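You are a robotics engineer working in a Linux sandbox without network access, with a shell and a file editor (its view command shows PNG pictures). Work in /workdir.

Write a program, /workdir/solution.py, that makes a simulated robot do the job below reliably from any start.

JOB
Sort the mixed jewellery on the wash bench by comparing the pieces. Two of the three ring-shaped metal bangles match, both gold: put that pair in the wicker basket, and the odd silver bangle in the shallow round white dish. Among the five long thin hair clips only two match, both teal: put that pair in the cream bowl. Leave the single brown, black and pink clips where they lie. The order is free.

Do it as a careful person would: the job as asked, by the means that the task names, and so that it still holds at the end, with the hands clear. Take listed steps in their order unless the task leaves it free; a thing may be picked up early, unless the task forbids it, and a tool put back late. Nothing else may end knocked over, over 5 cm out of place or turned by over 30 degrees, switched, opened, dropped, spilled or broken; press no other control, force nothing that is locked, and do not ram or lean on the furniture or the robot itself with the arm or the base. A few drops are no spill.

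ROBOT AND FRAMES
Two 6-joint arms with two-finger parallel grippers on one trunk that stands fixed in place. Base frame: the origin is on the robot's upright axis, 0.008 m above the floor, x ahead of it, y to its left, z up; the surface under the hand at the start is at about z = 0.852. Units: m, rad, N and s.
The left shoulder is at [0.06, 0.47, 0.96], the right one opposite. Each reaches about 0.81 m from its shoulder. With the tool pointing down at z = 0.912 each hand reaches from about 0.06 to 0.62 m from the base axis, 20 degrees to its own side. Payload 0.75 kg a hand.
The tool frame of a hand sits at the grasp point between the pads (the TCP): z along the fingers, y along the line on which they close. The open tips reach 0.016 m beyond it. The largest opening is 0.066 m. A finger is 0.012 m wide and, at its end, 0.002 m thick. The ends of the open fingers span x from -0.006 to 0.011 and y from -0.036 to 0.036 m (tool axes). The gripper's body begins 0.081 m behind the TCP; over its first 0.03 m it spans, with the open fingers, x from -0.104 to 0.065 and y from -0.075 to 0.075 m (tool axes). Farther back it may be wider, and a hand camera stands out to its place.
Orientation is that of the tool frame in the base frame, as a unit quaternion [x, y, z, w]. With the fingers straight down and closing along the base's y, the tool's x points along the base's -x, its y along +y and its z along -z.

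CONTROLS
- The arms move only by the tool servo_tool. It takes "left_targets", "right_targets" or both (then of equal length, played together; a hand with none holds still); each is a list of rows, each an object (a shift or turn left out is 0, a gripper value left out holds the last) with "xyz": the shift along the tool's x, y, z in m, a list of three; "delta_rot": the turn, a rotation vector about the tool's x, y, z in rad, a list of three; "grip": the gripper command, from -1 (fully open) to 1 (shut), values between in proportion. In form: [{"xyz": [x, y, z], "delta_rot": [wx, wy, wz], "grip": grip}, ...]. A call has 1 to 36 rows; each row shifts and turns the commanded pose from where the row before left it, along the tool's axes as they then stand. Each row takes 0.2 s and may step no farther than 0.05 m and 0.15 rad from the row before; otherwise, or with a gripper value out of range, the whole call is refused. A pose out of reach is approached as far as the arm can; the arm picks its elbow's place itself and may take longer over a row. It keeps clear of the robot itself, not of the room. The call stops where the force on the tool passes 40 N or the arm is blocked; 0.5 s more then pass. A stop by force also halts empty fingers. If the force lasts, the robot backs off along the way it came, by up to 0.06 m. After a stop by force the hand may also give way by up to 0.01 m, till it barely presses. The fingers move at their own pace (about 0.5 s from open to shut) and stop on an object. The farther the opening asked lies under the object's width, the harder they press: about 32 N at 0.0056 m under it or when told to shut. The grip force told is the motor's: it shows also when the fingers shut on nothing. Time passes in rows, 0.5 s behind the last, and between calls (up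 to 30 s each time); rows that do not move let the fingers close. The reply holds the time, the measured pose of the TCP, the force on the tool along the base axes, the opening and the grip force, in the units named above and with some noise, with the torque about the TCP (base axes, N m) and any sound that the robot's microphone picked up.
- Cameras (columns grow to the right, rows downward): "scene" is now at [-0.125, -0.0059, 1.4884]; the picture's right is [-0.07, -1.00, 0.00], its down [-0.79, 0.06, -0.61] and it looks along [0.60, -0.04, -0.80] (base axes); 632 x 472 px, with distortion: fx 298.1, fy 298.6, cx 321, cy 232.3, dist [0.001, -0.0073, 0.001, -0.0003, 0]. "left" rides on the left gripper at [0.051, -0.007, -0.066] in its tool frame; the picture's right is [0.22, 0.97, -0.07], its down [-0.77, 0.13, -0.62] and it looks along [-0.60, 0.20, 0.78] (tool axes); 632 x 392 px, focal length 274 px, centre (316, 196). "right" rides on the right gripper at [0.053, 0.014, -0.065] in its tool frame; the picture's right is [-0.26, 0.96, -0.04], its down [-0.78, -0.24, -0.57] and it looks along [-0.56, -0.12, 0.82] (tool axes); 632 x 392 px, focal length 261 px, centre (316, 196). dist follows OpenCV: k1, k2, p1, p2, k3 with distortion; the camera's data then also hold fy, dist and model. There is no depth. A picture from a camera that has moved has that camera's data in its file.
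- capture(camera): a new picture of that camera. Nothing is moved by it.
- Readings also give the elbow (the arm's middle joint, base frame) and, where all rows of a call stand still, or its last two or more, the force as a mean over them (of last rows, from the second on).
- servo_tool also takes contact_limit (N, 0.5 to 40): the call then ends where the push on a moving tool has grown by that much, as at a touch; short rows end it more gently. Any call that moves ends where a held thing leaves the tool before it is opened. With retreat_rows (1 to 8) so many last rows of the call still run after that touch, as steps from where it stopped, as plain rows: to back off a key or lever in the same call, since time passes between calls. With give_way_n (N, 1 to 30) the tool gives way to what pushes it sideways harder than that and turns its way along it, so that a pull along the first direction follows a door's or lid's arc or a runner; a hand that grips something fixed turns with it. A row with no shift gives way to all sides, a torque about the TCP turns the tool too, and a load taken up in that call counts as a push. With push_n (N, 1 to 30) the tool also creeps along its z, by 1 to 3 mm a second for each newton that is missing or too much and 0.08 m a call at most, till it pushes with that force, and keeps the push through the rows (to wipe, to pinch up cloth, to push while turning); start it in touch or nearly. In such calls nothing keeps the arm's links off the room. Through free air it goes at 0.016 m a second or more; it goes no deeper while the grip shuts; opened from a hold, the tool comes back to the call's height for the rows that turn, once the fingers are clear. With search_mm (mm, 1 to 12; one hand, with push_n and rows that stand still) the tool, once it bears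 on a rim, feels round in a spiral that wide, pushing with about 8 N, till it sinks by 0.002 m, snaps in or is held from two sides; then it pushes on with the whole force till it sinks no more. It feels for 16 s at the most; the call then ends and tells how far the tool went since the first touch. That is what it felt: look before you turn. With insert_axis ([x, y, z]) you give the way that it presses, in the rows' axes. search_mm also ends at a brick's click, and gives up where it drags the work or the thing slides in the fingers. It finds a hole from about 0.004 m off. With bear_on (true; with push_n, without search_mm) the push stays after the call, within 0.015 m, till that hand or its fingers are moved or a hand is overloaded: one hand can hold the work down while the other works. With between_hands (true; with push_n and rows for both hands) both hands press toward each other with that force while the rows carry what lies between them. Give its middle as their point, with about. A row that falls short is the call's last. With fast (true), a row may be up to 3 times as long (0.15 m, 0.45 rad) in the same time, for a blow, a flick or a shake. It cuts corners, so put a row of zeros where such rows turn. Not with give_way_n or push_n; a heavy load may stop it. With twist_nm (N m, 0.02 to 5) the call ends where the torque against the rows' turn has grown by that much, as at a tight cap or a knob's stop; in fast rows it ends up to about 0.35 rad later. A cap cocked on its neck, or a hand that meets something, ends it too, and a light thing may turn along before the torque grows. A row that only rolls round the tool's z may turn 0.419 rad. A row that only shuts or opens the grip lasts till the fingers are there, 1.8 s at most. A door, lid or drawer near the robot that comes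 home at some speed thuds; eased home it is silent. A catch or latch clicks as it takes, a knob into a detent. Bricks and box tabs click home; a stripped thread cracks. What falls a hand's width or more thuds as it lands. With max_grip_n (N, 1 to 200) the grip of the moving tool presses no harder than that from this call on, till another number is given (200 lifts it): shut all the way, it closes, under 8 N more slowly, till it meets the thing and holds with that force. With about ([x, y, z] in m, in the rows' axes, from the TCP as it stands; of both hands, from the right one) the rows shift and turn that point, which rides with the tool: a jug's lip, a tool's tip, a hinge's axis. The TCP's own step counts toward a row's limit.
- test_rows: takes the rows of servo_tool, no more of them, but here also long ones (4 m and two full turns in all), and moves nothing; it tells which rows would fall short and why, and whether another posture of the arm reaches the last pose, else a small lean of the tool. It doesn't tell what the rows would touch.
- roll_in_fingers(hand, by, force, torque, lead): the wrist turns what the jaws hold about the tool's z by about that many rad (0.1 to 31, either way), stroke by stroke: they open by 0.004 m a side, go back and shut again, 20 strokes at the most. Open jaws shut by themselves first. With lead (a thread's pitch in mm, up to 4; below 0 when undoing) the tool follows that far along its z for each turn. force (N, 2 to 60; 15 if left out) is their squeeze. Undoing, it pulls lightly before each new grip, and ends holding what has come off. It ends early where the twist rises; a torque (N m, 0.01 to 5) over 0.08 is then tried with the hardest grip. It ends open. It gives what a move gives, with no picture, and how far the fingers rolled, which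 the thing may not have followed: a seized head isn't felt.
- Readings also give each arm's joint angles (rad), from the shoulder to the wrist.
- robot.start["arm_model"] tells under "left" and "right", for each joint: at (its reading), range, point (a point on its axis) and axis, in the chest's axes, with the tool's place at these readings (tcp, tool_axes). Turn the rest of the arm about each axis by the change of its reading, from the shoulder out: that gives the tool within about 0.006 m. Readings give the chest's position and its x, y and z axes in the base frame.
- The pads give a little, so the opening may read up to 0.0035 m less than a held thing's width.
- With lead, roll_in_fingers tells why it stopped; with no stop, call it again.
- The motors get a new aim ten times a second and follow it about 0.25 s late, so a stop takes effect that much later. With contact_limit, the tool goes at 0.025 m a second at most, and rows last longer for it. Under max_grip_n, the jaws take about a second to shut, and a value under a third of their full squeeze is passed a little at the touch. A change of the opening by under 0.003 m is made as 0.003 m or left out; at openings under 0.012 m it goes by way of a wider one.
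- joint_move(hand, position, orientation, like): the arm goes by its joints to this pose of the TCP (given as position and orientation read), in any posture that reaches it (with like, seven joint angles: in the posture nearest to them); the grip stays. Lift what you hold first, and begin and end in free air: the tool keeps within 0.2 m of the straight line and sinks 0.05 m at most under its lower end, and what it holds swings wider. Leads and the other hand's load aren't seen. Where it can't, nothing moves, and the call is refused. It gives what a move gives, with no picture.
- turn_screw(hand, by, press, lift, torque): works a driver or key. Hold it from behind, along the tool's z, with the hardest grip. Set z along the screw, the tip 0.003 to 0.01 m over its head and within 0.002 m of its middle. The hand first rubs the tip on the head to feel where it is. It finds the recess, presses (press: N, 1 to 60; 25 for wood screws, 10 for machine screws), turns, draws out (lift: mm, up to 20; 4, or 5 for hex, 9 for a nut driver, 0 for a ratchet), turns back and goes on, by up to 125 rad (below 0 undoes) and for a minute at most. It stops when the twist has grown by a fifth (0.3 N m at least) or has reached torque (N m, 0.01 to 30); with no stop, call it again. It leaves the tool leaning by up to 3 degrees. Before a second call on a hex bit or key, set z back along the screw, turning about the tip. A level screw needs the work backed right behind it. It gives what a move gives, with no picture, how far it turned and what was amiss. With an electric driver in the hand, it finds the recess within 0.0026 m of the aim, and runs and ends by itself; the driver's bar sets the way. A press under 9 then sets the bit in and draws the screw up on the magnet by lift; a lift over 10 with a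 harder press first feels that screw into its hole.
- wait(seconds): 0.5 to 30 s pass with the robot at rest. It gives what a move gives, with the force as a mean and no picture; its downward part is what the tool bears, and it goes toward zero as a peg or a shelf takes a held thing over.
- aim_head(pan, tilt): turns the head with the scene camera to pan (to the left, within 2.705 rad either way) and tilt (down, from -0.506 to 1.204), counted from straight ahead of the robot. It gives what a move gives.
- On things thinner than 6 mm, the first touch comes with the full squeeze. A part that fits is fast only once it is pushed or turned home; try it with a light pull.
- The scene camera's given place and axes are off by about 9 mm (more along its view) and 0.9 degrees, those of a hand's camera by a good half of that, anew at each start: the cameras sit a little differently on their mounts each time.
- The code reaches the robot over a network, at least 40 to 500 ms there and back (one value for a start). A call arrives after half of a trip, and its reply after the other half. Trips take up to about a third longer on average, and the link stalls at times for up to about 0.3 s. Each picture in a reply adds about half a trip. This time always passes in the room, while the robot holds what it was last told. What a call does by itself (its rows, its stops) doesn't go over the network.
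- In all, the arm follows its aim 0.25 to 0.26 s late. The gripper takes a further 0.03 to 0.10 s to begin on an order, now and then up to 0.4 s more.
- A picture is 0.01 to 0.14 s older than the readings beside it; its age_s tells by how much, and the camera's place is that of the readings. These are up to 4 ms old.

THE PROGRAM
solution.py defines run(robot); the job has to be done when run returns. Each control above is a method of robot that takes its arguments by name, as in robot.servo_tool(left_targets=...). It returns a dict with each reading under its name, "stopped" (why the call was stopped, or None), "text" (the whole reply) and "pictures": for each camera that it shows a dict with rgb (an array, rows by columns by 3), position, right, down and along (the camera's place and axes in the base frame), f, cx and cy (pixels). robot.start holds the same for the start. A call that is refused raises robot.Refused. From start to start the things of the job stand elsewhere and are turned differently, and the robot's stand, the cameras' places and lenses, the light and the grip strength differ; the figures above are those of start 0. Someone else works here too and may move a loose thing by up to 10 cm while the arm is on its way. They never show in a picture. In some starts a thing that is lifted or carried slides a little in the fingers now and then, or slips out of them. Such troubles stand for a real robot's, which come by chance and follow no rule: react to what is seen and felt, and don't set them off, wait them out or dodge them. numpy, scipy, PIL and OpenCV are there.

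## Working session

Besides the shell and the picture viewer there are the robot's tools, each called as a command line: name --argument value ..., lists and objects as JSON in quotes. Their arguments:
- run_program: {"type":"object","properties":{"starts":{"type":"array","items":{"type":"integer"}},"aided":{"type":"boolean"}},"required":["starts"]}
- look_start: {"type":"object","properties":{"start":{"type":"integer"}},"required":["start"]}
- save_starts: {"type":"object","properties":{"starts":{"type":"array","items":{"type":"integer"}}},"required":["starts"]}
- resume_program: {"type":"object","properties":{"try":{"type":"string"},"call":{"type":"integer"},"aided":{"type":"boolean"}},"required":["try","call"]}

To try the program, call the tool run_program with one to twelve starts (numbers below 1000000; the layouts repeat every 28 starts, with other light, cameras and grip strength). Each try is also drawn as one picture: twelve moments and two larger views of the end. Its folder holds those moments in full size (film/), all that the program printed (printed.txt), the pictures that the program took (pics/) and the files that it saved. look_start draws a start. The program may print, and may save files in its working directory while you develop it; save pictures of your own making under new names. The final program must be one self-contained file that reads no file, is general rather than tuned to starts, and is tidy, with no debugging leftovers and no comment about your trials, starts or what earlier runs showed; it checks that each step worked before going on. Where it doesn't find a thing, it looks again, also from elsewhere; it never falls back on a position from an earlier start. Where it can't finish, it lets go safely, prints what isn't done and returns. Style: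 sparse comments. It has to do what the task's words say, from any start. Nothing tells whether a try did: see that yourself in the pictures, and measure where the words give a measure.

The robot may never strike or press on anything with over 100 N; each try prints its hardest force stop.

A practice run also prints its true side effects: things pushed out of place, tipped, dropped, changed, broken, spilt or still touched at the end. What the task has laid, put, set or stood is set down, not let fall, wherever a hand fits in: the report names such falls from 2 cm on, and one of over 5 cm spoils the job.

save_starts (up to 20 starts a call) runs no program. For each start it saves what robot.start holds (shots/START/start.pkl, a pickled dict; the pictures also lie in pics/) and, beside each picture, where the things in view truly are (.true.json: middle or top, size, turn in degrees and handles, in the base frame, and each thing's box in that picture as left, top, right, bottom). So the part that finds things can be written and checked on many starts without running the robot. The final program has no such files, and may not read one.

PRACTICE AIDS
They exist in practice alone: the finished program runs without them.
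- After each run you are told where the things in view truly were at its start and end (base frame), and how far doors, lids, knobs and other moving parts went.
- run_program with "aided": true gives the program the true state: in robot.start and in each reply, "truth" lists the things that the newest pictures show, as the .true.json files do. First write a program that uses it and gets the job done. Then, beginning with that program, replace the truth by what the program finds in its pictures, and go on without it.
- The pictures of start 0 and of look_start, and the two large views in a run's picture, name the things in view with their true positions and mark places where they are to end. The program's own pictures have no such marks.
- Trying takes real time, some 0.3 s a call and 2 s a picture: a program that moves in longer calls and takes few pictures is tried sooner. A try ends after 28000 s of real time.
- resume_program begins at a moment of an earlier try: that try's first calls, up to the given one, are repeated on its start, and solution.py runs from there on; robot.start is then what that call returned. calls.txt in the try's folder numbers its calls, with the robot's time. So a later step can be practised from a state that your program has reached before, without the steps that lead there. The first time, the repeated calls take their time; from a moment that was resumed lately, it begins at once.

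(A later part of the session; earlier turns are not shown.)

```bash
cd /workdir && wc -l src/*.py && cat src/a_see.py
```

```text
  669 src/a_see.py
  381 src/b_plan.py
  318 src/c_job.py
   72 src/z_dev.py
 1440 total
"""Sorts the bangles and the teal hair clips into the basket, the dish and the bowl.

Things are kept in the bench frame: x and y as the scene camera sees them, z from the bench top.
Where that frame lies for the arms is learned from the hand cameras and by touch.
"""
import contextlib
import itertools
from dataclasses import dataclass, replace

import cv2
import numpy as np
from scipy import ndimage
from scipy.spatial.transform import Rotation

HOME_OF = {"gold": "basket", "silver": "dish", "teal": "bowl"}
WANTED = {"gold": 2, "silver": 1, "teal": 2}
NAME = {"gold": "gold bangle", "silver": "silver bangle", "teal": "teal clip"}

NOMINAL_BENCH_Z = 0.86
RING_OUT, RING_IN, RING_MID, RING_HEIGHT = 0.033, 0.030, 0.0315, 0.011
CLIP_LENGTH, CLIP_WIDTH, CLIP_HEIGHT, CLIP_TAPER = 0.089, 0.012, 0.012, 0.125
BASKET_HALF = np.array([0.110, 0.080])
RIM_RADIUS = {"bowl": 0.060, "dish": 0.054}
RIM_HEIGHT = {"basket": 0.050, "bowl": 0.052, "dish": 0.027}
FLOOR = 0.006
CLIP_REST = {"basket": FLOOR, "bowl": 0.026, "dish": 0.018}

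UP = np.array([0.0, 0.0, 1.0])
DOWN = np.diag([-1.0, 1.0, -1.0])
TIP = np.array([0.0028, 0.0, 0.016])
FULL_OPEN = 0.066
# Corners of one finger in the tool frame, y counted from its pad; the first five are its outline.
FINGER = np.array([
    [0.0161, 0.0213, -0.028], [0.0075, 0.0014, 0.016], [0.0078, -0.0005, 0.016],
    [-0.0021, -0.0005, 0.016], [-0.0178, 0.0038, -0.028], [0.0180, 0.0038, -0.028],
    [-0.0178, 0.0213, -0.028], [0.0270, 0.0270, -0.038], [0.0270, 0.0040, -0.038],
    [-0.0300, 0.0050, -0.060], [-0.0300, 0.0270, -0.060], [0.0270, 0.0270, -0.054],
    [0.0270, 0.0050, -0.054]])

CELL = 0.003
GRID_CORNER = np.array([0.10, -0.72])
GRID = np.stack(np.meshgrid(GRID_CORNER[0] + CELL * np.arange(250),
                            GRID_CORNER[1] + CELL * np.arange(480), [0.0], indexing="ij"), -1)[:, :, 0]


@dataclass(eq=False)
class Thing:
    kind: str
    pos: np.ndarray  # middle of its underside
    yaw: float = 0.0
    scale: float = 1.0
    score: float = 0.0
    tint: float = 0.0
    close: bool = False  # known from a hand camera rather than from the scene camera


def apart(a, b):
    return np.linalg.norm((a - b)[..., :2], axis=-1)


def nearest(things, pos, within):
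    return min((t for t in things if apart(t.pos, pos) < within), key=lambda t: apart(t.pos, pos), default=None)


def wrap(angle, period=2 * np.pi):
    return (angle + period / 2) % period - period / 2


def turn(axis, angle):
    return Rotation.from_rotvec(np.multiply.outer(angle, np.eye(3)[axis])).as_matrix()


def circle(n):
    angle = np.arange(n) * 2 * np.pi / n
    return np.stack([np.cos(angle), np.sin(angle), 0 * angle], -1)


def lattice(*axes):
    return np.stack(np.meshgrid(*axes, indexing="ij"), -1).reshape(-1, len(axes))


def patch(middle, reach, step):
    ticks = np.arange(-round(reach / step), round(reach / step) + 1) * step
    return lattice(ticks, ticks, [0.0]).reshape(len(ticks), len(ticks), 3) + middle


def blur(image, sigma):
    return cv2.GaussianBlur(image.astype(np.float32), (0, 0), sigma)


def disc(radius):
    return cv2.getStructuringElement(cv2.MORPH_ELLIPSE, (2 * int(round(radius)) + 1,) * 2)


def climb(score, start, steps):
    """Pattern search for the maximum of a function that scores many rows of values at once."""
    moves = lattice(*[[0, -1, 1]] * len(start))
    best = np.array(start, float)
    for step in steps:
        for _ in range(12):
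            values = score(best + moves * step)
            best = best + moves[values.argmax()] * step
            if values.argmax() == 0:
                break
    return best, float(values.max())


def peaks(values, floor, spacing, count):
    top = (values == ndimage.maximum_filter(values, spacing)) & (values > floor)
    return [tuple(i) for i in np.argwhere(top)[np.argsort(-values[top])[:count]]]


def outline(thing):
    """Points on a thing, whose hull is about its shape."""
    if thing.kind == "teal":
        local = lattice(np.linspace(-0.5, 0.5, 9) * CLIP_LENGTH, [-CLIP_WIDTH / 2, CLIP_WIDTH / 2], [0, CLIP_HEIGHT])
    elif thing.kind == "basket":
        local = lattice([-1, 1], [-1, 1], [0, 1]) * [*BASKET_HALF, RIM_HEIGHT["basket"]]
    elif thing.kind in RIM_RADIUS:
        rim = circle(24) * RIM_RADIUS[thing.kind]
        local = np.vstack([0.55 * rim, rim + UP * RIM_HEIGHT[thing.kind]])
    else:
        local = np.vstack([circle(18) * RING_OUT, circle(18) * RING_OUT + UP * RING_HEIGHT])
    return thing.pos + thing.scale * local @ turn(2, thing.yaw).T


def inset(vessel, points):
    """How far points lie inside a vessel's rim, seen from above."""
    if vessel.kind == "basket":
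        local = np.abs((points - vessel.pos) @ turn(2, vessel.yaw))[..., :2]
        return (BASKET_HALF * vessel.scale - local).min(-1)
    return RIM_RADIUS[vessel.kind] * vessel.scale - apart(points, vessel.pos)


class View:
    """A picture as log colours, with its camera and a mask of what the robot does not hide."""

    def __init__(self, picture, shift):
        self.pos = np.array(picture["position"], float) + shift
        self.axes = np.array([picture[key] for key in ("right", "down", "along")], float)
        self.focal = np.array([picture["f"], picture.get("fy", picture["f"])], np.float32)
        self.middle = np.array([picture["cx"], picture["cy"]], np.float32)
        self.dist = np.array(picture.get("dist", (0, 0)), np.float32)
        self.log = np.log(blur(picture["rgb"], 0.7) + 10)
        red, green, self.blue = cv2.split(self.log)
        self.cool = self.blue - red
        self.green = 2 * green - 1.3 * red - 0.7 * self.blue
        faint = (green - red > 0.08) & (self.cool > -0.06) & (self.blue - green < 0.75 * (green - red))
        self.teal = ndimage.binary_propagation(faint & (green - red > 0.17) & (self.cool > 0.1), mask=faint)
        self.glare = (green - red > 0.04) & (self.cool > 0.05) & (green > 4.6) & ~self.teal
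        self.seen = np.ones_like(red)

    def project(self, points):
        local = ((points - self.pos) @ self.axes.T).astype(np.float32)
        flat = np.clip(local[..., :2] / np.maximum(local[..., 2:], 1e-3), -30, 30)
        r2 = np.minimum(flat[..., :1] ** 2 + flat[..., 1:] ** 2, 2.5)
        return flat * (1 + self.dist[0] * r2 + self.dist[1] * r2 ** 2) * self.focal + self.middle

    def pixel_size(self, point):
        return max(float((point - self.pos) @ self.axes[2]), 0.03) / float(self.focal[0])

    @staticmethod
    def read(image, pixels):
        count = pixels.size // 2
        rows = np.resize(pixels.astype(np.float32), (count // 512 + 1, 512, 2))
        values = cv2.remap(image.astype(np.float32, copy=False), rows, None, cv2.INTER_LINEAR)
        return values.reshape(-1, *image.shape[2:])[:count].reshape(pixels.shape[:-1] + image.shape[2:])

    def at(self, image, points):
        return self.read(image, self.project(points))

    def sees(self, points):
        return self.at(self.seen, points) > 0.99

    def cover(self, hulls, margin):
        """Mask of the convex hulls of point sets, widened by a margin in pixels."""
        mask = np.zeros(self.seen.shape, np.uint8)
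        for points in hulls:
            cv2.fillConvexPoly(mask, cv2.convexHull(np.round(self.project(points)).astype(np.int32)), 1)
        return cv2.dilate(mask, disc(margin)) > 0

    def hide(self, hulls, margin):
        self.seen[self.cover(hulls, margin)] = 0

    def edges(self, sigma, faint):
        """Edge directions as doubled-angle vectors, of unit length for clear edges, and the seen mask."""
        across, down = (cv2.Sobel(self.log, cv2.CV_32F, *order, scale=1 / 8) * self.seen[..., None]
                        for order in ((1, 0), (0, 1)))
        xx, yy, xy = (blur((a * b).mean(-1), sigma) for a, b in ((across, across), (down, down), (across, down)))
        weight = self.seen / (xx + yy + faint ** 2)
        return np.dstack([(xx - yy) * weight, 2 * xy * weight, self.seen])


def camera_error(view, tool, axes, opening):
    """Shift of a hand camera in the tool frame that puts the fingers' outline on their picture."""
    corners = np.stack([(FINGER[:5] + [0, opening / 2, 0]) * [1, side, 1] for side in (1, -1)])
    light = np.exp(view.log[..., 0] / 2) / 5
    stations = np.r_[np.linspace(0.2, 0.97, 16), 1.3, 1.7, np.linspace(2.1, 2.9, 8), np.linspace(3.03, 3.8, 16)]
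    edge, part = stations.astype(int), (stations % 1)[:, None]

    def contrast(shifts, gap):
        pixels = view.project(tool + (corners - shifts[:, None, None]) @ axes.T)
        first, run = pixels[:, :, edge], np.diff(pixels, axis=2)[:, :, edge]
        normal = run[..., ::-1] * [1, -1] / (np.linalg.norm(run, axis=-1, keepdims=True) + 1e-6)
        normal *= gap * np.sign(((first - pixels.mean(2, keepdims=True)) * normal).sum(-1, keepdims=True))
        spots = first + run * part
        return np.tanh(view.read(light, spots + normal) - view.read(light, spots - normal)).mean((1, 2))

    ticks = np.arange(-8, 9) * 0.0025
    starts = lattice(ticks, ticks, ticks)
    fits = []
    for shift in starts[np.argsort(-contrast(starts, 7))[:6]]:
        for step, gap in ((0.0012, 5), (0.0006, 3), (0.0003, 1.5)):
            shift, score = climb(lambda s: contrast(s, gap), shift, [step])
        fits.append((shift, score))
    return max(fits, key=lambda fit: fit[1])


def edge_match(view, field, points, tangents):
    """How well the edges in a picture run along curves; hidden parts count a little against."""
    pixels = view.project(points)
    run = view.project(points + 0.001 * tangents) - pixels
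    dx, dy = run[..., 0], run[..., 1]
    found = view.read(field, pixels)
    match = (found[..., 0] * (dy * dy - dx * dx) - found[..., 1] * 2 * dx * dy) / (dx * dx + dy * dy + 1e-9)
    return match.mean(-1) / np.maximum(0.15 + 0.85 * found[..., 2].mean(-1), 0.55)


def ring_match(view, field, places):
    out = circle(36)
    facing = (out @ (view.pos - places.mean(0)) > RING_OUT)[:, None]
    rims = np.vstack([out * RING_OUT + UP * RING_HEIGHT, out * RING_IN + UP * RING_HEIGHT,
                      out * np.where(facing, RING_OUT, RING_IN)])
    return edge_match(view, field, places[:, None] + rims, np.tile(np.cross(UP, out), (3, 1)))


def find_rings(view, area, depth=0.0):
    """Bangles lying at the places of a grid, or up to depth above or below; tint is low for gold."""
    middle = area.mean((0, 1))
    step, size = area[1, 0, 0] - area[0, 0, 0], view.pixel_size(middle)
    coarse = view.edges(max(1.0, 0.6 * step / size), 0.012)
    fine, sharp = view.edges(1.0, 0.015), view.edges(1.0, 0.06)
    out = circle(24)
    top = out * RING_MID + UP * RING_HEIGHT * (1.0 if size < 0.002 else 0.5)
    starts = []
    for rise in np.linspace(-depth, depth, 2 * round(depth / 0.005) + 1):
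        places = area + (view.pos - area) * rise / (view.pos[2] - middle[2])
        match = np.array([edge_match(view, coarse, row[:, None] + top, np.cross(UP, out)) for row in places])
        starts += [(match[i], places[i]) for i in peaks(match, 0.2, int(0.02 / step), 16)]
    rings = []
    for _, place in sorted(starts, key=lambda start: -start[0])[:16]:
        ray = (view.pos - place) / np.linalg.norm(view.pos - place)
        basis = np.array([[1, 0, 0], [0, 1, 0], 2 * ray * (depth > 0)])
        for field, steps in ((fine, (0.002, 0.001)), (sharp, (0.0007, 0.0003))):
            place = place + climb(lambda m: ring_match(view, field, place + m @ basis), np.zeros(3), steps)[0] @ basis
        if abs(place[2] - middle[2]) <= depth + 0.004:
            rings.append(Thing("ring", place, score=float(ring_match(view, fine, place[None])[0])))
    kept = []
    for ring in sorted(rings, key=lambda ring: -ring.score):
        if ring.score > 0.3 and not nearest(kept, ring.pos, 0.025):
            ring.tint = ring_tint(view, ring)
            ring.kind = "gold" if ring.tint < -0.12 else "silver"
            kept.append(ring)
    return kept


def colours_round(view, ring, *circles):
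    points = ring.pos + np.vstack([circle(36) * radius + UP * height for radius, height in circles])
    return view.at(view.log, points)[view.sees(points)]


def ring_tint(view, ring):
    """How much bluer a ring is than its ground: about zero for silver, well below for gold."""
    band = colours_round(view, ring, (RING_MID, 0.006), (RING_MID, RING_HEIGHT))
    ground = colours_round(view, ring, (0.012, 0.006), (0.050, 0.006))
    if min(len(band), len(ground)) < 10:
        return 0.0
    red, _, blue = np.log(np.exp(band).mean(0) / np.exp(ground).mean(0))
    ring.ab = np.log(np.exp(band).mean(0)); ring.ag = np.log(np.exp(ground).mean(0))  # DEV
    return float(blue - red)


def is_hollow(view, ring):
    """Whether the same ground shows within a ring as around it."""
    within = colours_round(view, ring, (0.006, 0.006), (0.013, 0.006))
    around = colours_round(view, ring, (0.050, 0.006), (0.056, 0.006))
    if min(len(within), len(around)) < 10:
        return False
    band = colours_round(view, ring, (RING_MID, 0.006), (RING_MID, 0.010)); g = np.median(within, 0)  # DEV
    ring.old = float(np.median(band[:, 2] - band[:, 0]) - (g[2] - g[0]))  # DEV
    change = around - np.median(within, 0)
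    return np.quantile(np.linalg.norm(change - 0.8 * change.mean(1, keepdims=True), axis=1), 0.3) < 0.16


def best_box(value, step, half, border, angles):
    """Best place and turn for a box that is high in a square patch of values, with a low border."""
    n = len(value)
    inner = tuple(2 * int(round(h / step - 0.5)) + 1 for h in half[::-1])
    outer = tuple(k + 2 * int(round(border / step)) for k in inner)
    best = (-np.inf, None, None)
    for angle in angles:
        warp = cv2.getRotationMatrix2D(((n - 1) / 2,) * 2, -np.degrees(angle), 1)
        turned = cv2.warpAffine(value.astype(np.float32), warp, (n, n))
        within, whole = (cv2.boxFilter(turned, -1, k, normalize=False, borderType=cv2.BORDER_CONSTANT)
                         for k in (inner, outer))
        score = blur(within / np.prod(inner) - (whole - within) / (np.prod(outer) - np.prod(inner)), 1.0) / 2
        index = np.unravel_index(score.argmax(), score.shape)
        if score[index] > best[0]:
            best = (float(score[index]), turn(2, angle)[:, :2] @ (np.array(index) - (n - 1) / 2) * step, angle)
    return best


def fill_jaws(teal, step):
    """Closes the gap that shows between the jaws of a clip on its side."""
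    return cv2.morphologyEx(teal.astype(np.uint8), cv2.MORPH_CLOSE, disc(0.006 / step)) > 0


def teal_cover(view, bowl):
    """How much teal shows in the bowl, in units of one clip's top."""
    points = patch(bowl.pos + UP * 0.02, 0.07, 0.001)
    teal = fill_jaws(view.at(view.teal * view.seen, points) > 0.5, 0.001) & (apart(points, bowl.pos) < 0.052)
    return teal.sum() * 0.001 ** 2 / (CLIP_LENGTH * CLIP_WIDTH)


def find_clips(view, area):
    """Teal rods of a clip's size that lie at the places of a grid."""
< truncated lines 333-406 >
...nts[view.sees(points)]
        if 0.74 < vessel.scale < 1.16 and score > 0.45 and len(points):
            vessel.tint = float(np.median(view.at(view.cool, points)))
            found.append(vessel)
    return sorted(found, key=lambda vessel: -vessel.score)


def rim_shift(view, vessel):
    """How far from its expected place a close picture shows a vessel's rim, and how clearly."""
    out = circle(72)
    radius, top = RIM_RADIUS[vessel.kind] * vessel.scale, vessel.pos + UP * RIM_HEIGHT[vessel.kind] * vessel.scale

    def match(field, shifts, gap):
        edge = edge_match(view, field, top + shifts[:, None] + out * radius, np.cross(UP, out))
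        pale = rim_contrast(view, top + shifts, np.full(len(shifts), radius), gap)
        return 0.6 * edge + 0.4 * pale - ((shifts / [0.06, 0.06, 0.04]) ** 2).sum(1)

    coarse, fine = view.edges(0.0012 / view.pixel_size(top), 0.02), view.edges(1.5, 0.04)
    ticks = np.arange(-8, 9) * 0.002
    starts = lattice(ticks, ticks, ticks[4:13:2])
    return climb(lambda shifts: match(fine, shifts, 0.002), starts[match(coarse, starts, 0.003).argmax()], (0.001, 0.0005))


def is_changed(before, now, thing):
    """Whether two scene pictures clearly differ where a thing was, shadows aside."""
    shown = before.cover([outline(thing)], 3)
    both = shown & (cv2.erode(now.seen * before.seen, disc(2)) > 0)
    if both.sum() < 0.3 * shown.sum():
        return None
    old, new = ((view.log - blur(view.log, 2.5))[both].ravel() for view in (before, now))
    dev("ncc", thing.kind, np.corrcoef(old, new)[0, 1], both.sum() / shown.sum())  # DEV
    return bool(np.corrcoef(old, new)[0, 1] < 0.45)


class Wood:
    """Where a scene picture shows bare bench top, and how its colours depart from that wood."""

    def __init__(self, view):
        grey = view.log.mean(-1)
        rough = blur(np.abs(grey - blur(grey, 1.0)), 1.5)
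        cool, green = blur(view.cool, 0.8), blur(view.green, 1.0)
        rows, columns = np.indices(grey.shape) / 300.0
        terms = np.dstack([1 + 0 * grey, grey, rows, columns, columns ** 2])
        points = lattice(np.arange(0.28, 0.54, 0.008), np.arange(-0.65, 0.65, 0.008), [0.0])
        picked = tuple(view.project(points[view.sees(points)]).astype(int).T[::-1])
        self.rough = np.log(rough / np.quantile(rough[picked], 0.3) + 1e-3)
        plain = (self.rough[picked] < 0.4) & (np.abs(cool[picked] - np.median(cool[picked])) < 0.25)
        usual = plain
        for _ in range(3):
            self.cool, self.green = (image - terms @ np.linalg.lstsq(terms[picked][usual], image[picked][usual], rcond=None)[0]
                                     for image in (cool, green))
            self.bare = (np.abs(self.cool) < 0.12) & (np.abs(self.green) < 0.11)
            usual = plain & self.bare[picked]
        self.bare &= self.rough < 1.5
        smooth = view.at(self.bare & (self.rough < 0.7), GRID) > 0.5
        labels, _ = ndimage.label(cv2.morphologyEx(smooth.astype(np.uint8), cv2.MORPH_OPEN, disc(0.03 / CELL)))
        wide = np.isin(labels, 1 + np.flatnonzero(np.bincount(labels[60:].ravel())[1:] * CELL ** 2 > 0.01))
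        self.top = np.zeros(wide.shape, np.uint8)
        if wide.any():
            cv2.fillConvexPoly(self.top, cv2.convexHull(np.argwhere(wide)[:, ::-1].astype(np.int32)), 1)
        self.top = np.maximum.accumulate(cv2.dilate(self.top, disc(0.012 / CELL)), 0) > 0


def cell_of(points):
    index = np.round((points[..., :2] - GRID_CORNER) / CELL).astype(int)
    return np.clip(index[..., 0], 0, GRID.shape[0] - 1), np.clip(index[..., 1], 0, GRID.shape[1] - 1)


def basket_match(view, wood, fits):
    """How well baskets (x, y, yaw, scale) match the border of a rough, straw-coloured shape."""
    ticks = np.linspace(-0.75, 0.75, 16)
    rim = np.vstack([lattice(ticks, [-1, 1], [0]), lattice([-1, 1], ticks, [0])])
    axes, place, scale = turn(2, -fits[:, 2]), fits[:, None, :3] * [1, 1, 0], fits[:, 3, None, None]
    outward = np.trunc(rim) @ axes
    top = place + scale * ((rim * [*BASKET_HALF, 0]) @ axes + UP * RIM_HEIGHT["basket"])
    wall_shows = ((view.pos - top) * outward).sum(-1, keepdims=True) > 0.15 * view.pos[2]
    border = np.where(wall_shows, top * [1, 1, 0] - 0.004 * outward, top)
    cues = np.dstack([wood.green - 0.5 * wood.cool, np.minimum(wood.rough, 1.6), view.seen])
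    inner, edge, outer, beyond = (view.at(cues, border + outward * by) for by in (-0.003, 0.002, 0.006, 0.016))
    seen = inner[..., 2] * beyond[..., 2] > 0.98
    match = 0.6 * np.tanh((inner - outer)[..., 0] / 0.15) + 0.4 * np.tanh((edge - beyond)[..., 1] / 0.8)
    return (match * seen).mean(1) / np.maximum(seen.mean(1), 0.25) - 3 * (fits[:, 3] - 1) ** 2


def find_basket(view, wood):
    """The basket in a scene picture: a rough, warm-coloured box on the smooth wood."""
    wicker = np.clip(np.minimum((wood.rough - 0.9) / 0.3, (0.08 - blur(wood.cool, 1.5)) / 0.06), -1, 1)
    middle = np.array([0.42, 0.0, RIM_HEIGHT["basket"] / 2])
    value = view.at(wicker * view.seen, patch(middle, 0.55, 0.005))
    unit, ticks = np.array([1, 1, 10, 8]), np.arange(-4, 5) * 0.007
    baskets = []
    for angles in np.radians(np.arange(-45, 135, 5)).reshape(2, -1):
        filled, offset, yaw = best_box(value, 0.005, BASKET_HALF + [0.028, 0.012], 0.025, angles)
        starts = np.r_[(middle + offset)[:2], yaw, 1] + lattice(ticks, ticks, ticks[1:-1], ticks[3:6]) * unit
        fit, score = climb(lambda fits: basket_match(view, wood, fits),
                           starts[basket_match(view, wood, starts).argmax()], (0.003 * unit, 0.001 * unit))
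        if filled > 0.35:
            baskets.append(Thing("basket", fit[:3] * [1, 1, 0], fit[2], fit[3], score))
    return max(baskets, key=lambda basket: basket.score, default=None)


def clutter_heights(view, wood, known):
    """A cautious height map of all else: thin shapes lie flat, broad ones may stand as tall as they look."""
    other = ~wood.bare & ~view.cover([outline(thing) for thing in known], 3)
    heights = 0.018 * cv2.morphologyEx((view.at(other, GRID + UP * 0.006) > 0.5).astype(np.uint8), cv2.MORPH_OPEN, disc(1))
    solid = (other & (wood.cool > 0.1)).astype(np.uint8)
    solid = cv2.morphologyEx(solid, cv2.MORPH_OPEN, disc(0.011 / view.pixel_size(np.array([0.55, 0, 0]))))
    # The foot of a thing takes on the colour of the wood.
    footed, solid = (cv2.dilate(solid, np.ones((rows, 3), np.uint8), anchor=(1, rows - 1)) for rows in (5, 1))
    standing = np.ones(heights.shape, bool)
    for level in np.arange(0.0, 0.161, 0.008):
        standing &= view.at(footed if level < 0.03 else solid, GRID + UP * level) > 0.5
        heights[standing] = np.maximum(heights[standing], level)
    return heights * cv2.erode(wood.top.astype(np.uint8), disc(0.015 / CELL))


class Bench:
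    """What is known to lie where."""

    def __init__(self):
        self.vessels = {}
        self.loose = []
        self.stored = []
        self.clutter = np.zeros(GRID.shape[:2])
        self.top = np.zeros(GRID.shape[:2], bool)

    def read(self, view):
        wood = Wood(view)
        self.top = wood.top
        for kind, vessel in dict(self.round_vessels(view), basket=find_basket(view, wood)).items():
            if vessel:
                self.move_vessel(vessel)
        rings = [ring for ring in find_rings(view, GRID[20:215]) if ring.score > 0.6 and is_hollow(view, ring)]
        clips = [clip for clip in find_clips(view, GRID[20:215, 35:-35]) if clip.score > 0.42]
        pieces = list(filter(self.carries, rings + clips))
        self.clutter = clutter_heights(view, wood, pieces + list(self.vessels.values()))
        covered = view.cover([outline(vessel) for vessel in self.vessels.values()], 0)
        self.loose = [piece for piece in self.loose if piece.close]
        self.add([piece for piece in pieces if view.at(covered, piece.pos + UP * 0.01) < 0.5])

    def inspect(self, view, spot):
        """Notes the pieces that a hand camera shows around a place."""
        area, bowl = patch(spot, 0.13, CELL), self.vessels.get("bowl")
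        pieces = [ring for ring in find_rings(view, area, 0.015) if ring.score > 0.62]
        if bowl:
            if apart(spot, bowl.pos) < 0.02:
                count = min(round(teal_cover(view, bowl) + 0.15), WANTED["teal"]) - self.count("teal")
                self.stored += [Thing("teal", bowl.pos + UP * 0.02) for _ in range(count)]
            view.hide([outline(bowl)], 0)
        for clip in find_clips(view, area):
            rest = max((CLIP_REST[kind] for kind, vessel in self.vessels.items() if inset(vessel, clip.pos) > 0), default=0)
            clip.pos = clip.pos + (view.pos - clip.pos) * rest / view.pos[2]
            if clip.score > 0.45:
                pieces.append(clip)
        dev("inspect", spot, *pieces, bowl and self.count("teal"))  # DEV
        self.add([replace(piece, close=True) for piece in pieces if self.carries(piece)])

    def add(self, pieces):
        known = self.loose + self.stored
        for piece in sorted(pieces, key=lambda piece: not nearest(known, piece.pos, 0.035)):
            alike = ["teal"] if piece.kind == "teal" else ["gold", "silver"]
            # A bangle mirrors the vessel that it lies in, so there the count tells more than its tint.
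            housed = next((kind for kind in alike if self.is_home(replace(piece, kind=kind))), None)
            same = (nearest([other for other in known if other.kind in alike], piece.pos, 0.035)
                    or nearest([other for other in known if other.kind == housed and other in self.stored], piece.pos, 0.3))
            if same:
                known.remove(same)
            elif not housed:
                self.loose.append(piece)
            elif self.missing(housed):
                self.stored.append(replace(piece, kind=housed))
            else:
                self.loose += [replace(piece, kind=kind) for kind in alike if self.missing(kind)]
        self.compare_bangles()

    def round_vessels(self, view):
        found = {}
        for kind in set(RIM_RADIUS) & set(self.vessels):
            rims = find_rims(view, patch(self.vessels[kind].pos, 0.11, 0.006), kind, 3)
            found.update({kind: rim for rim in rims[:1] if rim.score > 0.7 and apart(rim.pos, self.vessels[kind].pos) < 0.11})
        if set(RIM_RADIUS) <= set(self.vessels):
            return found
        rims = [rim for rim in find_rims(view, GRID[20:225:2, ::2], "bowl", 10) if rim.score > 0.7 and self.carries(rim)]
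        pair = rims[:1] + [rim for rim in rims if apart(rim.pos, rims[0].pos) > 0.07][:1]
        if len(pair) < 2:
            return {}
        # The bowl is the wider and the creamier of the two.
        dish, bowl = sorted(pair, key=lambda rim: rim.scale - 2 * rim.tint)
        return {"bowl": bowl, **{"dish": rim for rim in find_rims(view, patch(dish.pos, 0.06, 0.006), "dish", 1)}}

    def move_vessel(self, vessel):
        for piece in self.stored:
            if HOME_OF[piece.kind] == vessel.kind:
                piece.pos = piece.pos + vessel.pos - self.vessels[vessel.kind].pos
        self.vessels[vessel.kind] = vessel

    def carries(self, thing):
        """Whether a thing is on the bench top and, for a clip, in front of the brushes and tubes along its back."""
        row, column = cell_of(thing.pos)
        return 0 < CELL * self.top[:row + 1, column].sum() < (0.36 if thing.kind == "teal" else 0.48)

    def compare_bangles(self):
        """Of the bangles still to sort, the least yellow is the silver one."""
        rings = [piece for piece in self.loose if piece.kind != "teal"]
        if len(rings) == self.missing("gold") + self.missing("silver"):
            for rank, ring in enumerate(sorted(rings, key=lambda ring: ring.tint)):
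                ring.kind = "gold" if rank < self.missing("gold") else "silver"

    def count(self, kind):
        return sum(piece.kind == kind for piece in self.stored)

    def missing(self, kind):
        return max(0, WANTED[kind] - self.count(kind))

    def is_home(self, piece):
        home = self.vessels.get(HOME_OF[piece.kind])
        return bool(home and inset(home, piece.pos) > 0.025)

    def free_places(self, heights):
        """Bare places on the bench, the roomiest and most central first."""
        room = CELL * ndimage.distance_transform_edt(self.top & (heights < 0.002))
        merit = np.minimum(room, 0.07) - 0.08 * apart(GRID, np.array([0.42, 0.0, 0.0]))
        return [Thing("bench", GRID[index]) for index in peaks(merit * (room > 0.045), 0.0, 15, 8)]

    def heights(self, without=None):
        heights = self.clutter.copy()
        for kind, vessel in self.vessels.items():
            depth = inset(vessel, GRID)
            wall = {"basket": (0.012, 0.015), "bowl": (0.002, 0.024), "dish": (0.002, 0.017)}[kind]
            heights[depth > -0.001] = np.interp(depth, wall, (RIM_HEIGHT[kind] * vessel.scale, FLOOR))[depth > -0.001]
        for piece in self.loose + self.stored:
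            if piece is not without:
                on = on_clip(piece, GRID, 0.001) if piece.kind == "teal" else np.abs(apart(GRID, piece.pos) - RING_MID) < 0.003
                heights[on] = np.maximum(heights[on], piece.pos[2] + RING_HEIGHT)
        return heights


class Frame:
    """The bench frame's origin as the arms read it, which varies a little from place to place."""

    def __init__(self, camera):
        self.camera = camera - UP * NOMINAL_BENCH_Z
        self.origin = UP * NOMINAL_BENCH_Z
        self.expected = self.origin.copy()
        self.fixes = []

    def sensitivity(self, place):
        """How a place seems to shift with typical errors of the scene camera's position and angles."""
        ray = place - self.camera
        errors = np.hstack([np.diag([0.010, 0.010, 0.016]), 0.014 * np.cross(np.eye(3), ray).T])
        return ((np.eye(3) - np.outer(ray, UP) / ray[2]) @ errors)[:2]

    def fix(self, place):
        self.fixes.append((self.sensitivity(place), self.origin.copy()))

    def centre_on(self, place):
        if self.fixes:
            rows, origins = (np.vstack(column) for column in zip(*self.fixes))
            errors = np.linalg.solve(rows.T @ rows + 0.004 ** 2 * np.eye(6), rows.T @ origins[:, :2].ravel())
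            self.expected = np.r_[self.sensitivity(place) @ errors, np.median(origins[:, 2])]
        self.origin[:] = self.expected

    def line_up(self, piece, seen):
        """Brings a piece to where a hand camera sees it: the frame shifts as far as is plausible, the piece the rest."""
        offset = self.origin + seen.pos - piece.pos - self.expected
        limit = (0.004 if piece.close else 0.012) if self.fixes else 0.055
        self.origin[:] = self.expected + np.clip(offset, -limit, limit)
        piece.pos = piece.pos + offset - np.clip(offset, -limit, limit)
        piece.yaw += wrap(seen.yaw - piece.yaw, np.pi)
        dev("line_up", offset, self.origin)  # DEV
```

```bash
cd /workdir && cat src/b_plan.py
```

```text
HOVER = 0.028
STAND_OFF = 0.08


@dataclass
class Hold:
    """How a piece sits in the hand: its pose seen from the fingertips, in tool axes."""
    kind: str
    pitch: float
    offset: np.ndarray

    def points(self):
        return outline(Thing(self.kind, np.zeros(3))) @ (turn(1, self.pitch) @ DOWN).T + self.offset


@dataclass
class Grasp:
    arm: "Arm"
    tip: np.ndarray  # in the piece's frame, as are the axes
    axes: np.ndarray
    opening: float
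    hold: Hold
    cost: float

    def pose(self, piece):
        return piece.pos + turn(2, piece.yaw) @ self.tip, turn(2, piece.yaw) @ self.axes


class Space:
    """Signed distance to all that stands on the bench around a place."""

    def __init__(self, heights, middle):
        points = patch(middle * [1, 1, 0], 0.2, CELL)
        heights = heights[cell_of(points)]
        solid = np.where(heights > FLOOR + 0.001, heights, -1)[..., None] > CELL * np.arange(64)
        solid[0, 0, 0] = True
        self.corner = points[0, 0]
        self.field = CELL * np.where(solid, 0.5 - ndimage.distance_transform_edt(solid),
                                     ndimage.distance_transform_edt(~solid) - 0.5).astype(np.float32)

    def clearance(self, tips, axes, points):
        index = (tips[:, :, None] + axes @ points.T - self.corner[:, None]) / CELL
        return ndimage.map_coordinates(self.field, index.swapaxes(0, 1), order=1, cval=0.1).min(1)


def crowding(clearance):
    return (np.maximum(0, 0.012 - clearance) / 0.006) ** 2 + 0.4 * np.maximum(0, 1 - clearance / 0.03)


def tool_axes(yaw, pitch, roll):
    """Fingers down, pitched about their closing line (camera underneath) and rolled across it."""
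    return turn(2, yaw) @ DOWN @ turn(0, roll) @ turn(1, -pitch)


def stand_off(tip, axes):
    """Where the hand waits and its camera has a good view of the place."""
    return tip - STAND_OFF * axes[..., 2] + 0.022 * axes[..., 0] * [1, 1, 0] + 0.012 * UP


def plan_release(arm, hold, spots, space):
    """The cheapest pose (cost, tip, axes) from which a held piece settles on one of the spots."""
    ring = hold.kind != "teal"
    yaw, slope, roll, lift, spot = lattice(
        np.radians(np.arange(0, 360, 15)), np.radians([0, -8, 8]), np.radians([0, -8, 8, -16, 16]),
        [0.002, 0.006, 0.010, 0.014, 0.020], np.arange(len(spots))).T
    axes = tool_axes(yaw, hold.pitch + slope, roll)
    fall = lift + (RING_OUT * np.hypot(slope, roll) if ring else 0.3 * CLIP_LENGTH * np.abs(slope))
    tips = spots[spot.astype(int)] + UP * fall[:, None] - axes @ hold.offset
    cost = arm.approach_strain(tips, axes) + (fall / 0.009) ** 2 + (np.hypot(slope, roll) / 0.4) ** 2
    body, piece = arm.body(release_opening(hold.kind)), hold.points()
    best = (np.inf, None, None)
    order = np.argsort(cost)
    for batch in np.array_split(order, len(order) // 400 + 1):
        if cost[batch[0]] >= best[0]:
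            break
        room = np.minimum(space.clearance(tips[batch], axes[batch], body),
                          space.clearance(tips[batch], axes[batch], piece) + 0.006)
        total = cost[batch] + crowding(room)
        if total.min() < best[0]:
            best = (total.min(), tips[batch[total.argmin()]], axes[batch[total.argmin()]])
    return best


def grasp_options(arm, piece, space):
    """The cheapest grasp for each way of holding a piece: a bangle by its wall, a clip across its middle."""
    ring = piece.kind != "teal"
    yaw, roll = lattice(np.radians(np.arange(0, 360, 15 if ring else 180)), np.radians([0, -8, 8, -16, 16, -24, 24])).T
    offsets = lattice([0], [-RING_MID, RING_MID], [0]) if ring else lattice(np.arange(-2, 4) * 0.01, [0], [0])
    frame = turn(2, piece.yaw)
    options = []
    for offset, pitch in itertools.product(offsets, np.radians([0, -10, 10, -20, 20, 28, 35, 41, 47])):
        axes = tool_axes(yaw, pitch + 0 * yaw, roll)
        # A pitched finger bears on a bangle's wall behind its tip.
        to_piece = offset - [0.008 * np.sin(pitch) * ring, 0, 0]
        corner = 0.005 * abs(np.sin(pitch))
        # The upper finger of a rolled hand may pass over a clip's thin nose.
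        overshoot = np.maximum(0, CLIP_WIDTH * np.abs(np.sin(roll)) + CLIP_TAPER * abs(offset[0]) - 0.003) * (not ring)
        grasps = []
        for opening in ((0.026, 0.020) if ring else (0.032, 0.023)):
            rise = corner + (opening / 2 + 0.002) * np.abs(np.sin(roll))
            lateral = np.outer((rise - 0.006) * np.tan(roll), [0, 1, 0])
            tips = (turn(2, yaw) @ (lateral - to_piece)[..., None])[..., 0] + UP * rise[:, None]
            placed, turned, body = piece.pos + tips @ frame.T, frame @ axes, arm.body(opening)
            room = np.min([space.clearance(at, turned, body)
                           for at in (placed, placed + HOVER * UP, stand_off(placed, turned))], 0)
            room = np.minimum(room, placed[:, 2] + (turned[:, 2] @ body[body[:, 2] < -0.06].T).min(1))
            cost = (arm.approach_strain(placed, turned) + crowding(room) + (pitch / 0.65) ** 2 + (roll / 0.3) ** 2
                    + (offset[0] / 0.02) ** 2 + 0.5 * (opening < 0.025) + (overshoot / 0.001) ** 2)
            hold = Hold(piece.kind, pitch, turn(1, pitch) @ DOWN @ (to_piece - UP * corner))
            grasps.append(Grasp(arm, tips[cost.argmin()], axes[cost.argmin()], opening, hold, cost.min()))
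        options.append(min(grasps, key=lambda grasp: grasp.cost))
    return [grasp for grasp in options if np.isfinite(grasp.cost)]


def plan_transfer(arms, piece, spots, heights):
    """The grasp that is cheapest together with its release on one of the spots, or None."""
    here, there = Space(heights, piece.pos), Space(heights, spots.mean(0))
    options = [grasp for arm in arms for grasp in grasp_options(arm, piece, here)]
    best = None
    for grasp in sorted(options, key=lambda grasp: grasp.cost):
        if best and grasp.cost >= best.cost:
            break
        grasp.cost += plan_release(grasp.arm, grasp.hold, spots, there)[0]
        if grasp.cost < (best.cost if best else np.inf):
            best = grasp
    return best


def way_out(piece, heights):
    """The direction that takes a piece away from what it nearly touches, or zero if it lies free."""
    room = CELL * ndimage.distance_transform_edt(heights <= FLOOR)
    points, ways = outline(piece), circle(16)
    nearness = np.exp(-room[cell_of(points + 0.01 * ways[:, None])] / 0.008).sum(1)
    return ways[nearness.argmin()] * (room[cell_of(points)].min() < 0.014)


def release_opening(kind):
    return 0.020 if kind == "teal" else 0.014


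def resting_spots(vessel, occupied):
    """Where a piece may come to rest in a vessel; the first of a pair leaves room for the second."""
    if vessel.kind == "basket":
        local = lattice(np.array([-0.04, 0.04]) * vessel.scale, [0, -0.012, 0.012], [FLOOR])
        return vessel.pos + local @ turn(2, vessel.yaw).T
    if vessel.kind == "bowl":
        return vessel.pos + UP * CLIP_REST["bowl"] + (circle(6) * 0.011 if occupied else np.zeros((1, 3)))
    return vessel.pos[None] + UP * (FLOOR if vessel.kind == "dish" else 0.0)


class Blocked(Exception):
    """A move ended before its goal."""


class Arm:
    """One arm, moved by the point between its fingertips, in the bench frame."""

    def __init__(self, robot, side, origin):
        self.robot, self.side, self.origin = robot, side, origin
        model = robot.start["arm_model"][side]
        shoulder, elbow, wrist = np.array(model["point"])[[1, 3, 5]]
        self.shoulder = shoulder + robot.start["chest position"]
        self.span = np.linalg.norm(elbow - shoulder) + np.linalg.norm(wrist - elbow)
        self.hand = np.linalg.norm(model["tcp"] - wrist) + TIP[2]
        self.note(robot.start)
        self.aim = (self.tcp, self.axes)
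        camera = View(robot.start["pictures"][side], 0)
        self.camera_axes = camera.axes @ self.axes
        self.camera_pos = (camera.pos - self.tcp) @ self.axes
        self.camera_shift = np.zeros(3)
        self.hold = None
        self.parked = False
        self.calibrated = False
        self.failed_poses = []

    def note(self, reply):
        self.tcp = np.array(reply[self.side + "_position"])
        self.axes = Rotation.from_quat(reply[self.side + "_orientation"]).as_matrix()
        self.opening = reply[self.side + "_opening"]
        self.elbow = np.array(reply[self.side + "_elbow"])
        self.push = reply[self.side + "_wrist_force"][2]

    @property
    def tip(self):
        return self.tcp + self.axes @ TIP - self.origin

    @property
    def aimed_tip(self):
        return self.aim[0] + self.aim[1] @ TIP - self.origin

    def body(self, opening):
        """Points on the hand's surface in tool axes, seen from between the fingertips."""
        parts = []
        for back in (0, 0.007, 0.014, 0.022, 0.031, 0.042, 0.054, 0.07):
            width, thickness = min(0.005 + 0.36 * back, 0.026), min(0.002 + 0.45 * back, 0.027)
            parts.append(lattice([-width, 0, width], np.array([-1, 1]) * (opening / 2 + thickness), [-back]))
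            parts.append(lattice([-width, width], np.array([-1, 1]) * (opening / 2 + 0.08 * back), [-back]))
        camera = self.camera_pos + self.camera_shift - 0.009 * self.camera_axes[2] - TIP
        parts += [lattice([-0.023, 0.02], np.linspace(-0.075, 0.075, 7), [-0.092]),
                  lattice([-0.035, 0.032], np.linspace(-0.075, 0.075, 5), [-0.118]),
                  lattice([-0.11, -0.085, -0.06], [-0.025, 0.025], [-0.112]),
                  lattice([-0.035, 0.035], [-0.035, 0.035], [-0.16, -0.21]),
                  camera + lattice(*[[-0.009, 0.009]] * 3) @ self.camera_axes]
        return np.vstack(parts)

    def hulls(self):
        """Point sets whose hulls hold the fingers, the hand, the forearm and what is held."""
        body = self.body(self.opening)
        parts = [body[body[:, 2] > -0.071], body[body[:, 2] < -0.069]] + ([self.hold.points()] if self.hold else [])
        joints = np.array([self.tip - self.hand * self.axes[:, 2], self.elbow - self.origin])
        return [self.tip + part @ self.axes.T for part in parts] + [np.vstack(joints[:, None] + lattice(*[[-0.03, 0.03]] * 3))]

    def to_wrist(self, tips, axes):
        return tips + self.origin - self.hand * axes[..., 2] - self.shoulder

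    def strain(self, tips, axes):
        """Cost of poses for the arm: it grows toward the joints' limits and is infinite beyond."""
        wrist = self.to_wrist(tips, axes)
        stretch = np.linalg.norm(wrist, axis=1)
        heading = np.arctan2(wrist[:, 1], wrist[:, 0])
        slope = np.arcsin(wrist[:, 2] / stretch) - np.arccos(np.minimum(stretch / self.span, 1))
        forearm = (turn(2, heading) @ turn(1, -slope))[..., 0]
        bend = np.arccos(np.clip((forearm * axes[..., 2]).sum(1), -1, 1))
        hinge = np.cross(forearm, axes[..., 2])
        twist = np.abs(np.arctan2((hinge * axes[..., 0]).sum(1), (hinge * axes[..., 1]).sum(1)))
        able = (stretch < self.span - 0.008) & (bend > 0.3) & (bend < 2.1) & (twist < 2.7)
        return np.where(able, (np.maximum(0, stretch - self.span + 0.06) / 0.03) ** 2 + 0.08 * twist ** 2, np.inf)

    def approach_strain(self, tips, axes):
        cost = np.maximum(self.strain(tips + HOVER * UP, axes), self.strain(stand_off(tips, axes), axes))
        for tip, failed in self.failed_poses:
            cost += 3.0 * (apart(tips, tip) < 0.02) * ((axes * failed).sum((1, 2)) > 2.95)
        return cost

    def coordinates(self, tip, axes):
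        """A pose as tip, lean and yaw, with the yaw on the side that the wrist can turn to."""
        hinge = np.cross(-UP, axes[:, 2])
        lean = hinge * np.arccos(np.clip(-axes[2, 2], -1, 1)) / max(np.linalg.norm(hinge), 1e-9)
        level = Rotation.from_rotvec(-lean).as_matrix() @ axes @ DOWN
        wrist = self.to_wrist(tip, axes)
        heading = np.arctan2(wrist[1], wrist[0])
        return np.r_[tip, lean, heading + wrap(np.arctan2(level[1, 0], level[0, 0]) - heading)]

    def within_reach(self, tip, axes):
        wrist = self.to_wrist(tip, axes)
        farthest = np.sqrt(max((self.span - 0.006) ** 2 - wrist[2] ** 2, 0.01))
        return tip - wrist * [1, 1, 0] * max(0.0, 1 - farthest / np.hypot(*wrist[:2]))

    def send(self, poses, opening=None, **options):
        rows = []
        for tip, axes in poses:
            tcp = tip + self.origin - axes @ TIP
            spin = Rotation.from_matrix(self.aim[1].T @ axes).as_rotvec()
            count = int(max(np.linalg.norm(tcp - self.aim[0]) / 0.045, np.linalg.norm(spin) / 0.148)) + 1
            for k in range(count):
                facing = self.aim[1] @ Rotation.from_rotvec(spin * k / count).as_matrix()
                rows.append({"xyz": ((tcp - self.aim[0]) @ facing / count).tolist(), "delta_rot": (spin / count).tolist()})
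            self.aim = (tcp, axes)
        if opening is not None:
            rows = [dict(row, grip=float(np.clip(1 - 2 * opening / FULL_OPEN, -1, 1))) for row in rows]
        self.parked = False
        for first in range(0, len(rows), 36):
            try:
                reply = self.robot.servo_tool(**{self.side + "_targets": rows[first:first + 36]}, **options)
                self.note(reply)
            except self.robot.Refused as refusal:
                reply = {"stopped": f"refused: {refusal}"}
            if reply["stopped"]:
                self.aim = (self.tcp, self.axes)
                raise Blocked(reply["stopped"])

    def move(self, tip, axes, opening=None, over=None, step=0.03):
        """Goes straight to a pose, or, given a height map, over whatever stands in the way."""
        start, end = self.coordinates(self.aimed_tip, self.aim[1]), self.coordinates(tip, axes)
        count = int(max(np.linalg.norm((end - start)[:3]) / step, np.linalg.norm((end - start)[3:]) / 0.13)) + 1
        path = np.linspace(start, end, count + 1)
        tips, turns = path[:, :3], Rotation.from_rotvec(path[:, 3:6]).as_matrix() @ turn(2, path[:, 6]) @ DOWN
        poses = list(zip(tips, turns))[1:]
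        if over is not None:
            body = self.body(max(self.opening, opening or 0))
            points = tips[:, None] + np.vstack([body, self.hold.points() if self.hold else body]) @ turns.swapaxes(1, 2)
            lift = (cv2.dilate(over, disc(0.012 / CELL))[cell_of(points)] + 0.028 - points[..., 2]).max(1)
            lift = np.maximum(ndimage.maximum_filter1d(lift, 3), 0)
            if lift.any():
                poses = list(zip(tips + UP * lift[:, None], turns)) + poses[-1:]
        self.send([(self.within_reach(*pose), pose[1]) for pose in poses], opening)

    def shift(self, by, opening=None):
        self.send([(self.aimed_tip + by, self.aim[1])], opening)

    def ease(self, by):
        """Aims above where the hand is: a few millimetres end its pressing, a centimetre just lifts it."""
        self.send([(self.tip + UP * by, self.axes)])

    def centre(self, tip):
        """Works off the sideways lag of the soft joints."""
        for _ in range(3):
            error = (tip - self.tip) * [1, 1, 0]
            if np.linalg.norm(error) < 0.0015 or apart(self.aimed_tip + error, tip) > 0.02:
                break
            self.shift(error)

    def lower(self, tip, beyond):
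        """Steps down to a place, or as far beyond it; tells whether it met something, and then just touches it."""
        stalled, free_push = 0.0, None
        for _ in range(30):
            height = self.tip[2]
            if height < tip[2] - beyond + 0.001:
                break
            step = float(np.clip(height - tip[2] - 0.005, 0.0025, 0.008))
            drift = np.clip(0.6 * (tip - self.tip) * [1, 1, 0], -0.002, 0.002) * (stalled == 0 and apart(tip, self.tip) > 0.0015)
            self.shift(drift - UP * step)
            sunk = height - self.tip[2]
            if sunk > 0.5 * step and (free_push is None or self.push < free_push + 6):
                stalled, free_push = 0.0, self.push
                continue
            stalled += max(step - sunk, 0.001)
            if free_push is None:
                met = stalled > 0.018 or self.push > 22
            else:
                met = stalled > 0.008 or self.push - free_push > (3 if stalled > 0.0035 else 9)
            if met:
                self.ease(0.004)
                return True
        return False

    def withdraw(self):
        tip, axes = self.aimed_tip, self.aim[1]
        rise = [tip + UP * height for height in (0.01, 0.022, HOVER + 0.01)]
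        back = np.linspace(rise[-1], stand_off(tip, axes) + 0.01 * UP, 4)[1:]
        self.send([(self.within_reach(point, axes), axes) for point in rise + list(back)])

    def grip(self, opening, force=200):
        """Opens or shuts the fingers, lifting them a little if they catch."""
        for _ in range(3):
            try:
                return self.send([(self.aimed_tip, self.aim[1])] * 2, opening, max_grip_n=force)
            except Blocked:
                self.ease(0.01)

    def take(self, width):
        """Shuts the fingers on a thing on the surface that they touch; tells whether they hold that width."""
        if abs(self.axes[2, 1]) > 0.2:
            # The lower finger of a rolled hand rises as it closes.
            self.grip(width + 0.008)
            self.lower(self.tip - 0.002 * UP, 0.006)
        self.grip(0.0, force=5)
        self.grip(0.0)
        if self.opening > width + 0.008:
            self.ease(0.012)
            self.grip(0.0)
        dev("shut", self.opening)  # DEV
        return 0.4 * width < self.opening < width + 0.008

    def look(self):
        """A hand camera picture in the bench frame, with the fingers and what they hold masked."""
        picture = self.robot.capture(camera=self.side)["pictures"][self.side]
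        view = View(picture, self.axes @ self.camera_shift - self.origin)
        self.tcp = np.array(picture["position"]) - self.axes @ self.camera_pos
        view.hide([self.tcp - self.origin + ((FINGER + [0, self.opening / 2, 0]) * [1, side, 1]) @ self.axes.T
                   for side in (1, -1)], 4)
        if self.hold:
            view.hide([self.tip + self.hold.points() @ self.axes.T], 8)
        return view

    def calibrate(self):
        """Finds how the hand camera really sits from where it sees the open fingers."""
        best = 0.0
        for _ in range(3):
            self.grip(FULL_OPEN)
            view = View(self.robot.capture(camera=self.side)["pictures"][self.side], 0)
            shift, score = camera_error(view, self.tcp, self.axes, self.opening)
            dev("calibrate", self.side, shift, score)  # DEV
            if score > best:
                best, self.camera_shift, self.camera_pos = score, shift, (view.pos - self.tcp) @ self.axes
            if score > 0.4:
                break
            self.shift(np.array([0.03, 0.0, 0.0]))
        self.calibrated = True
```

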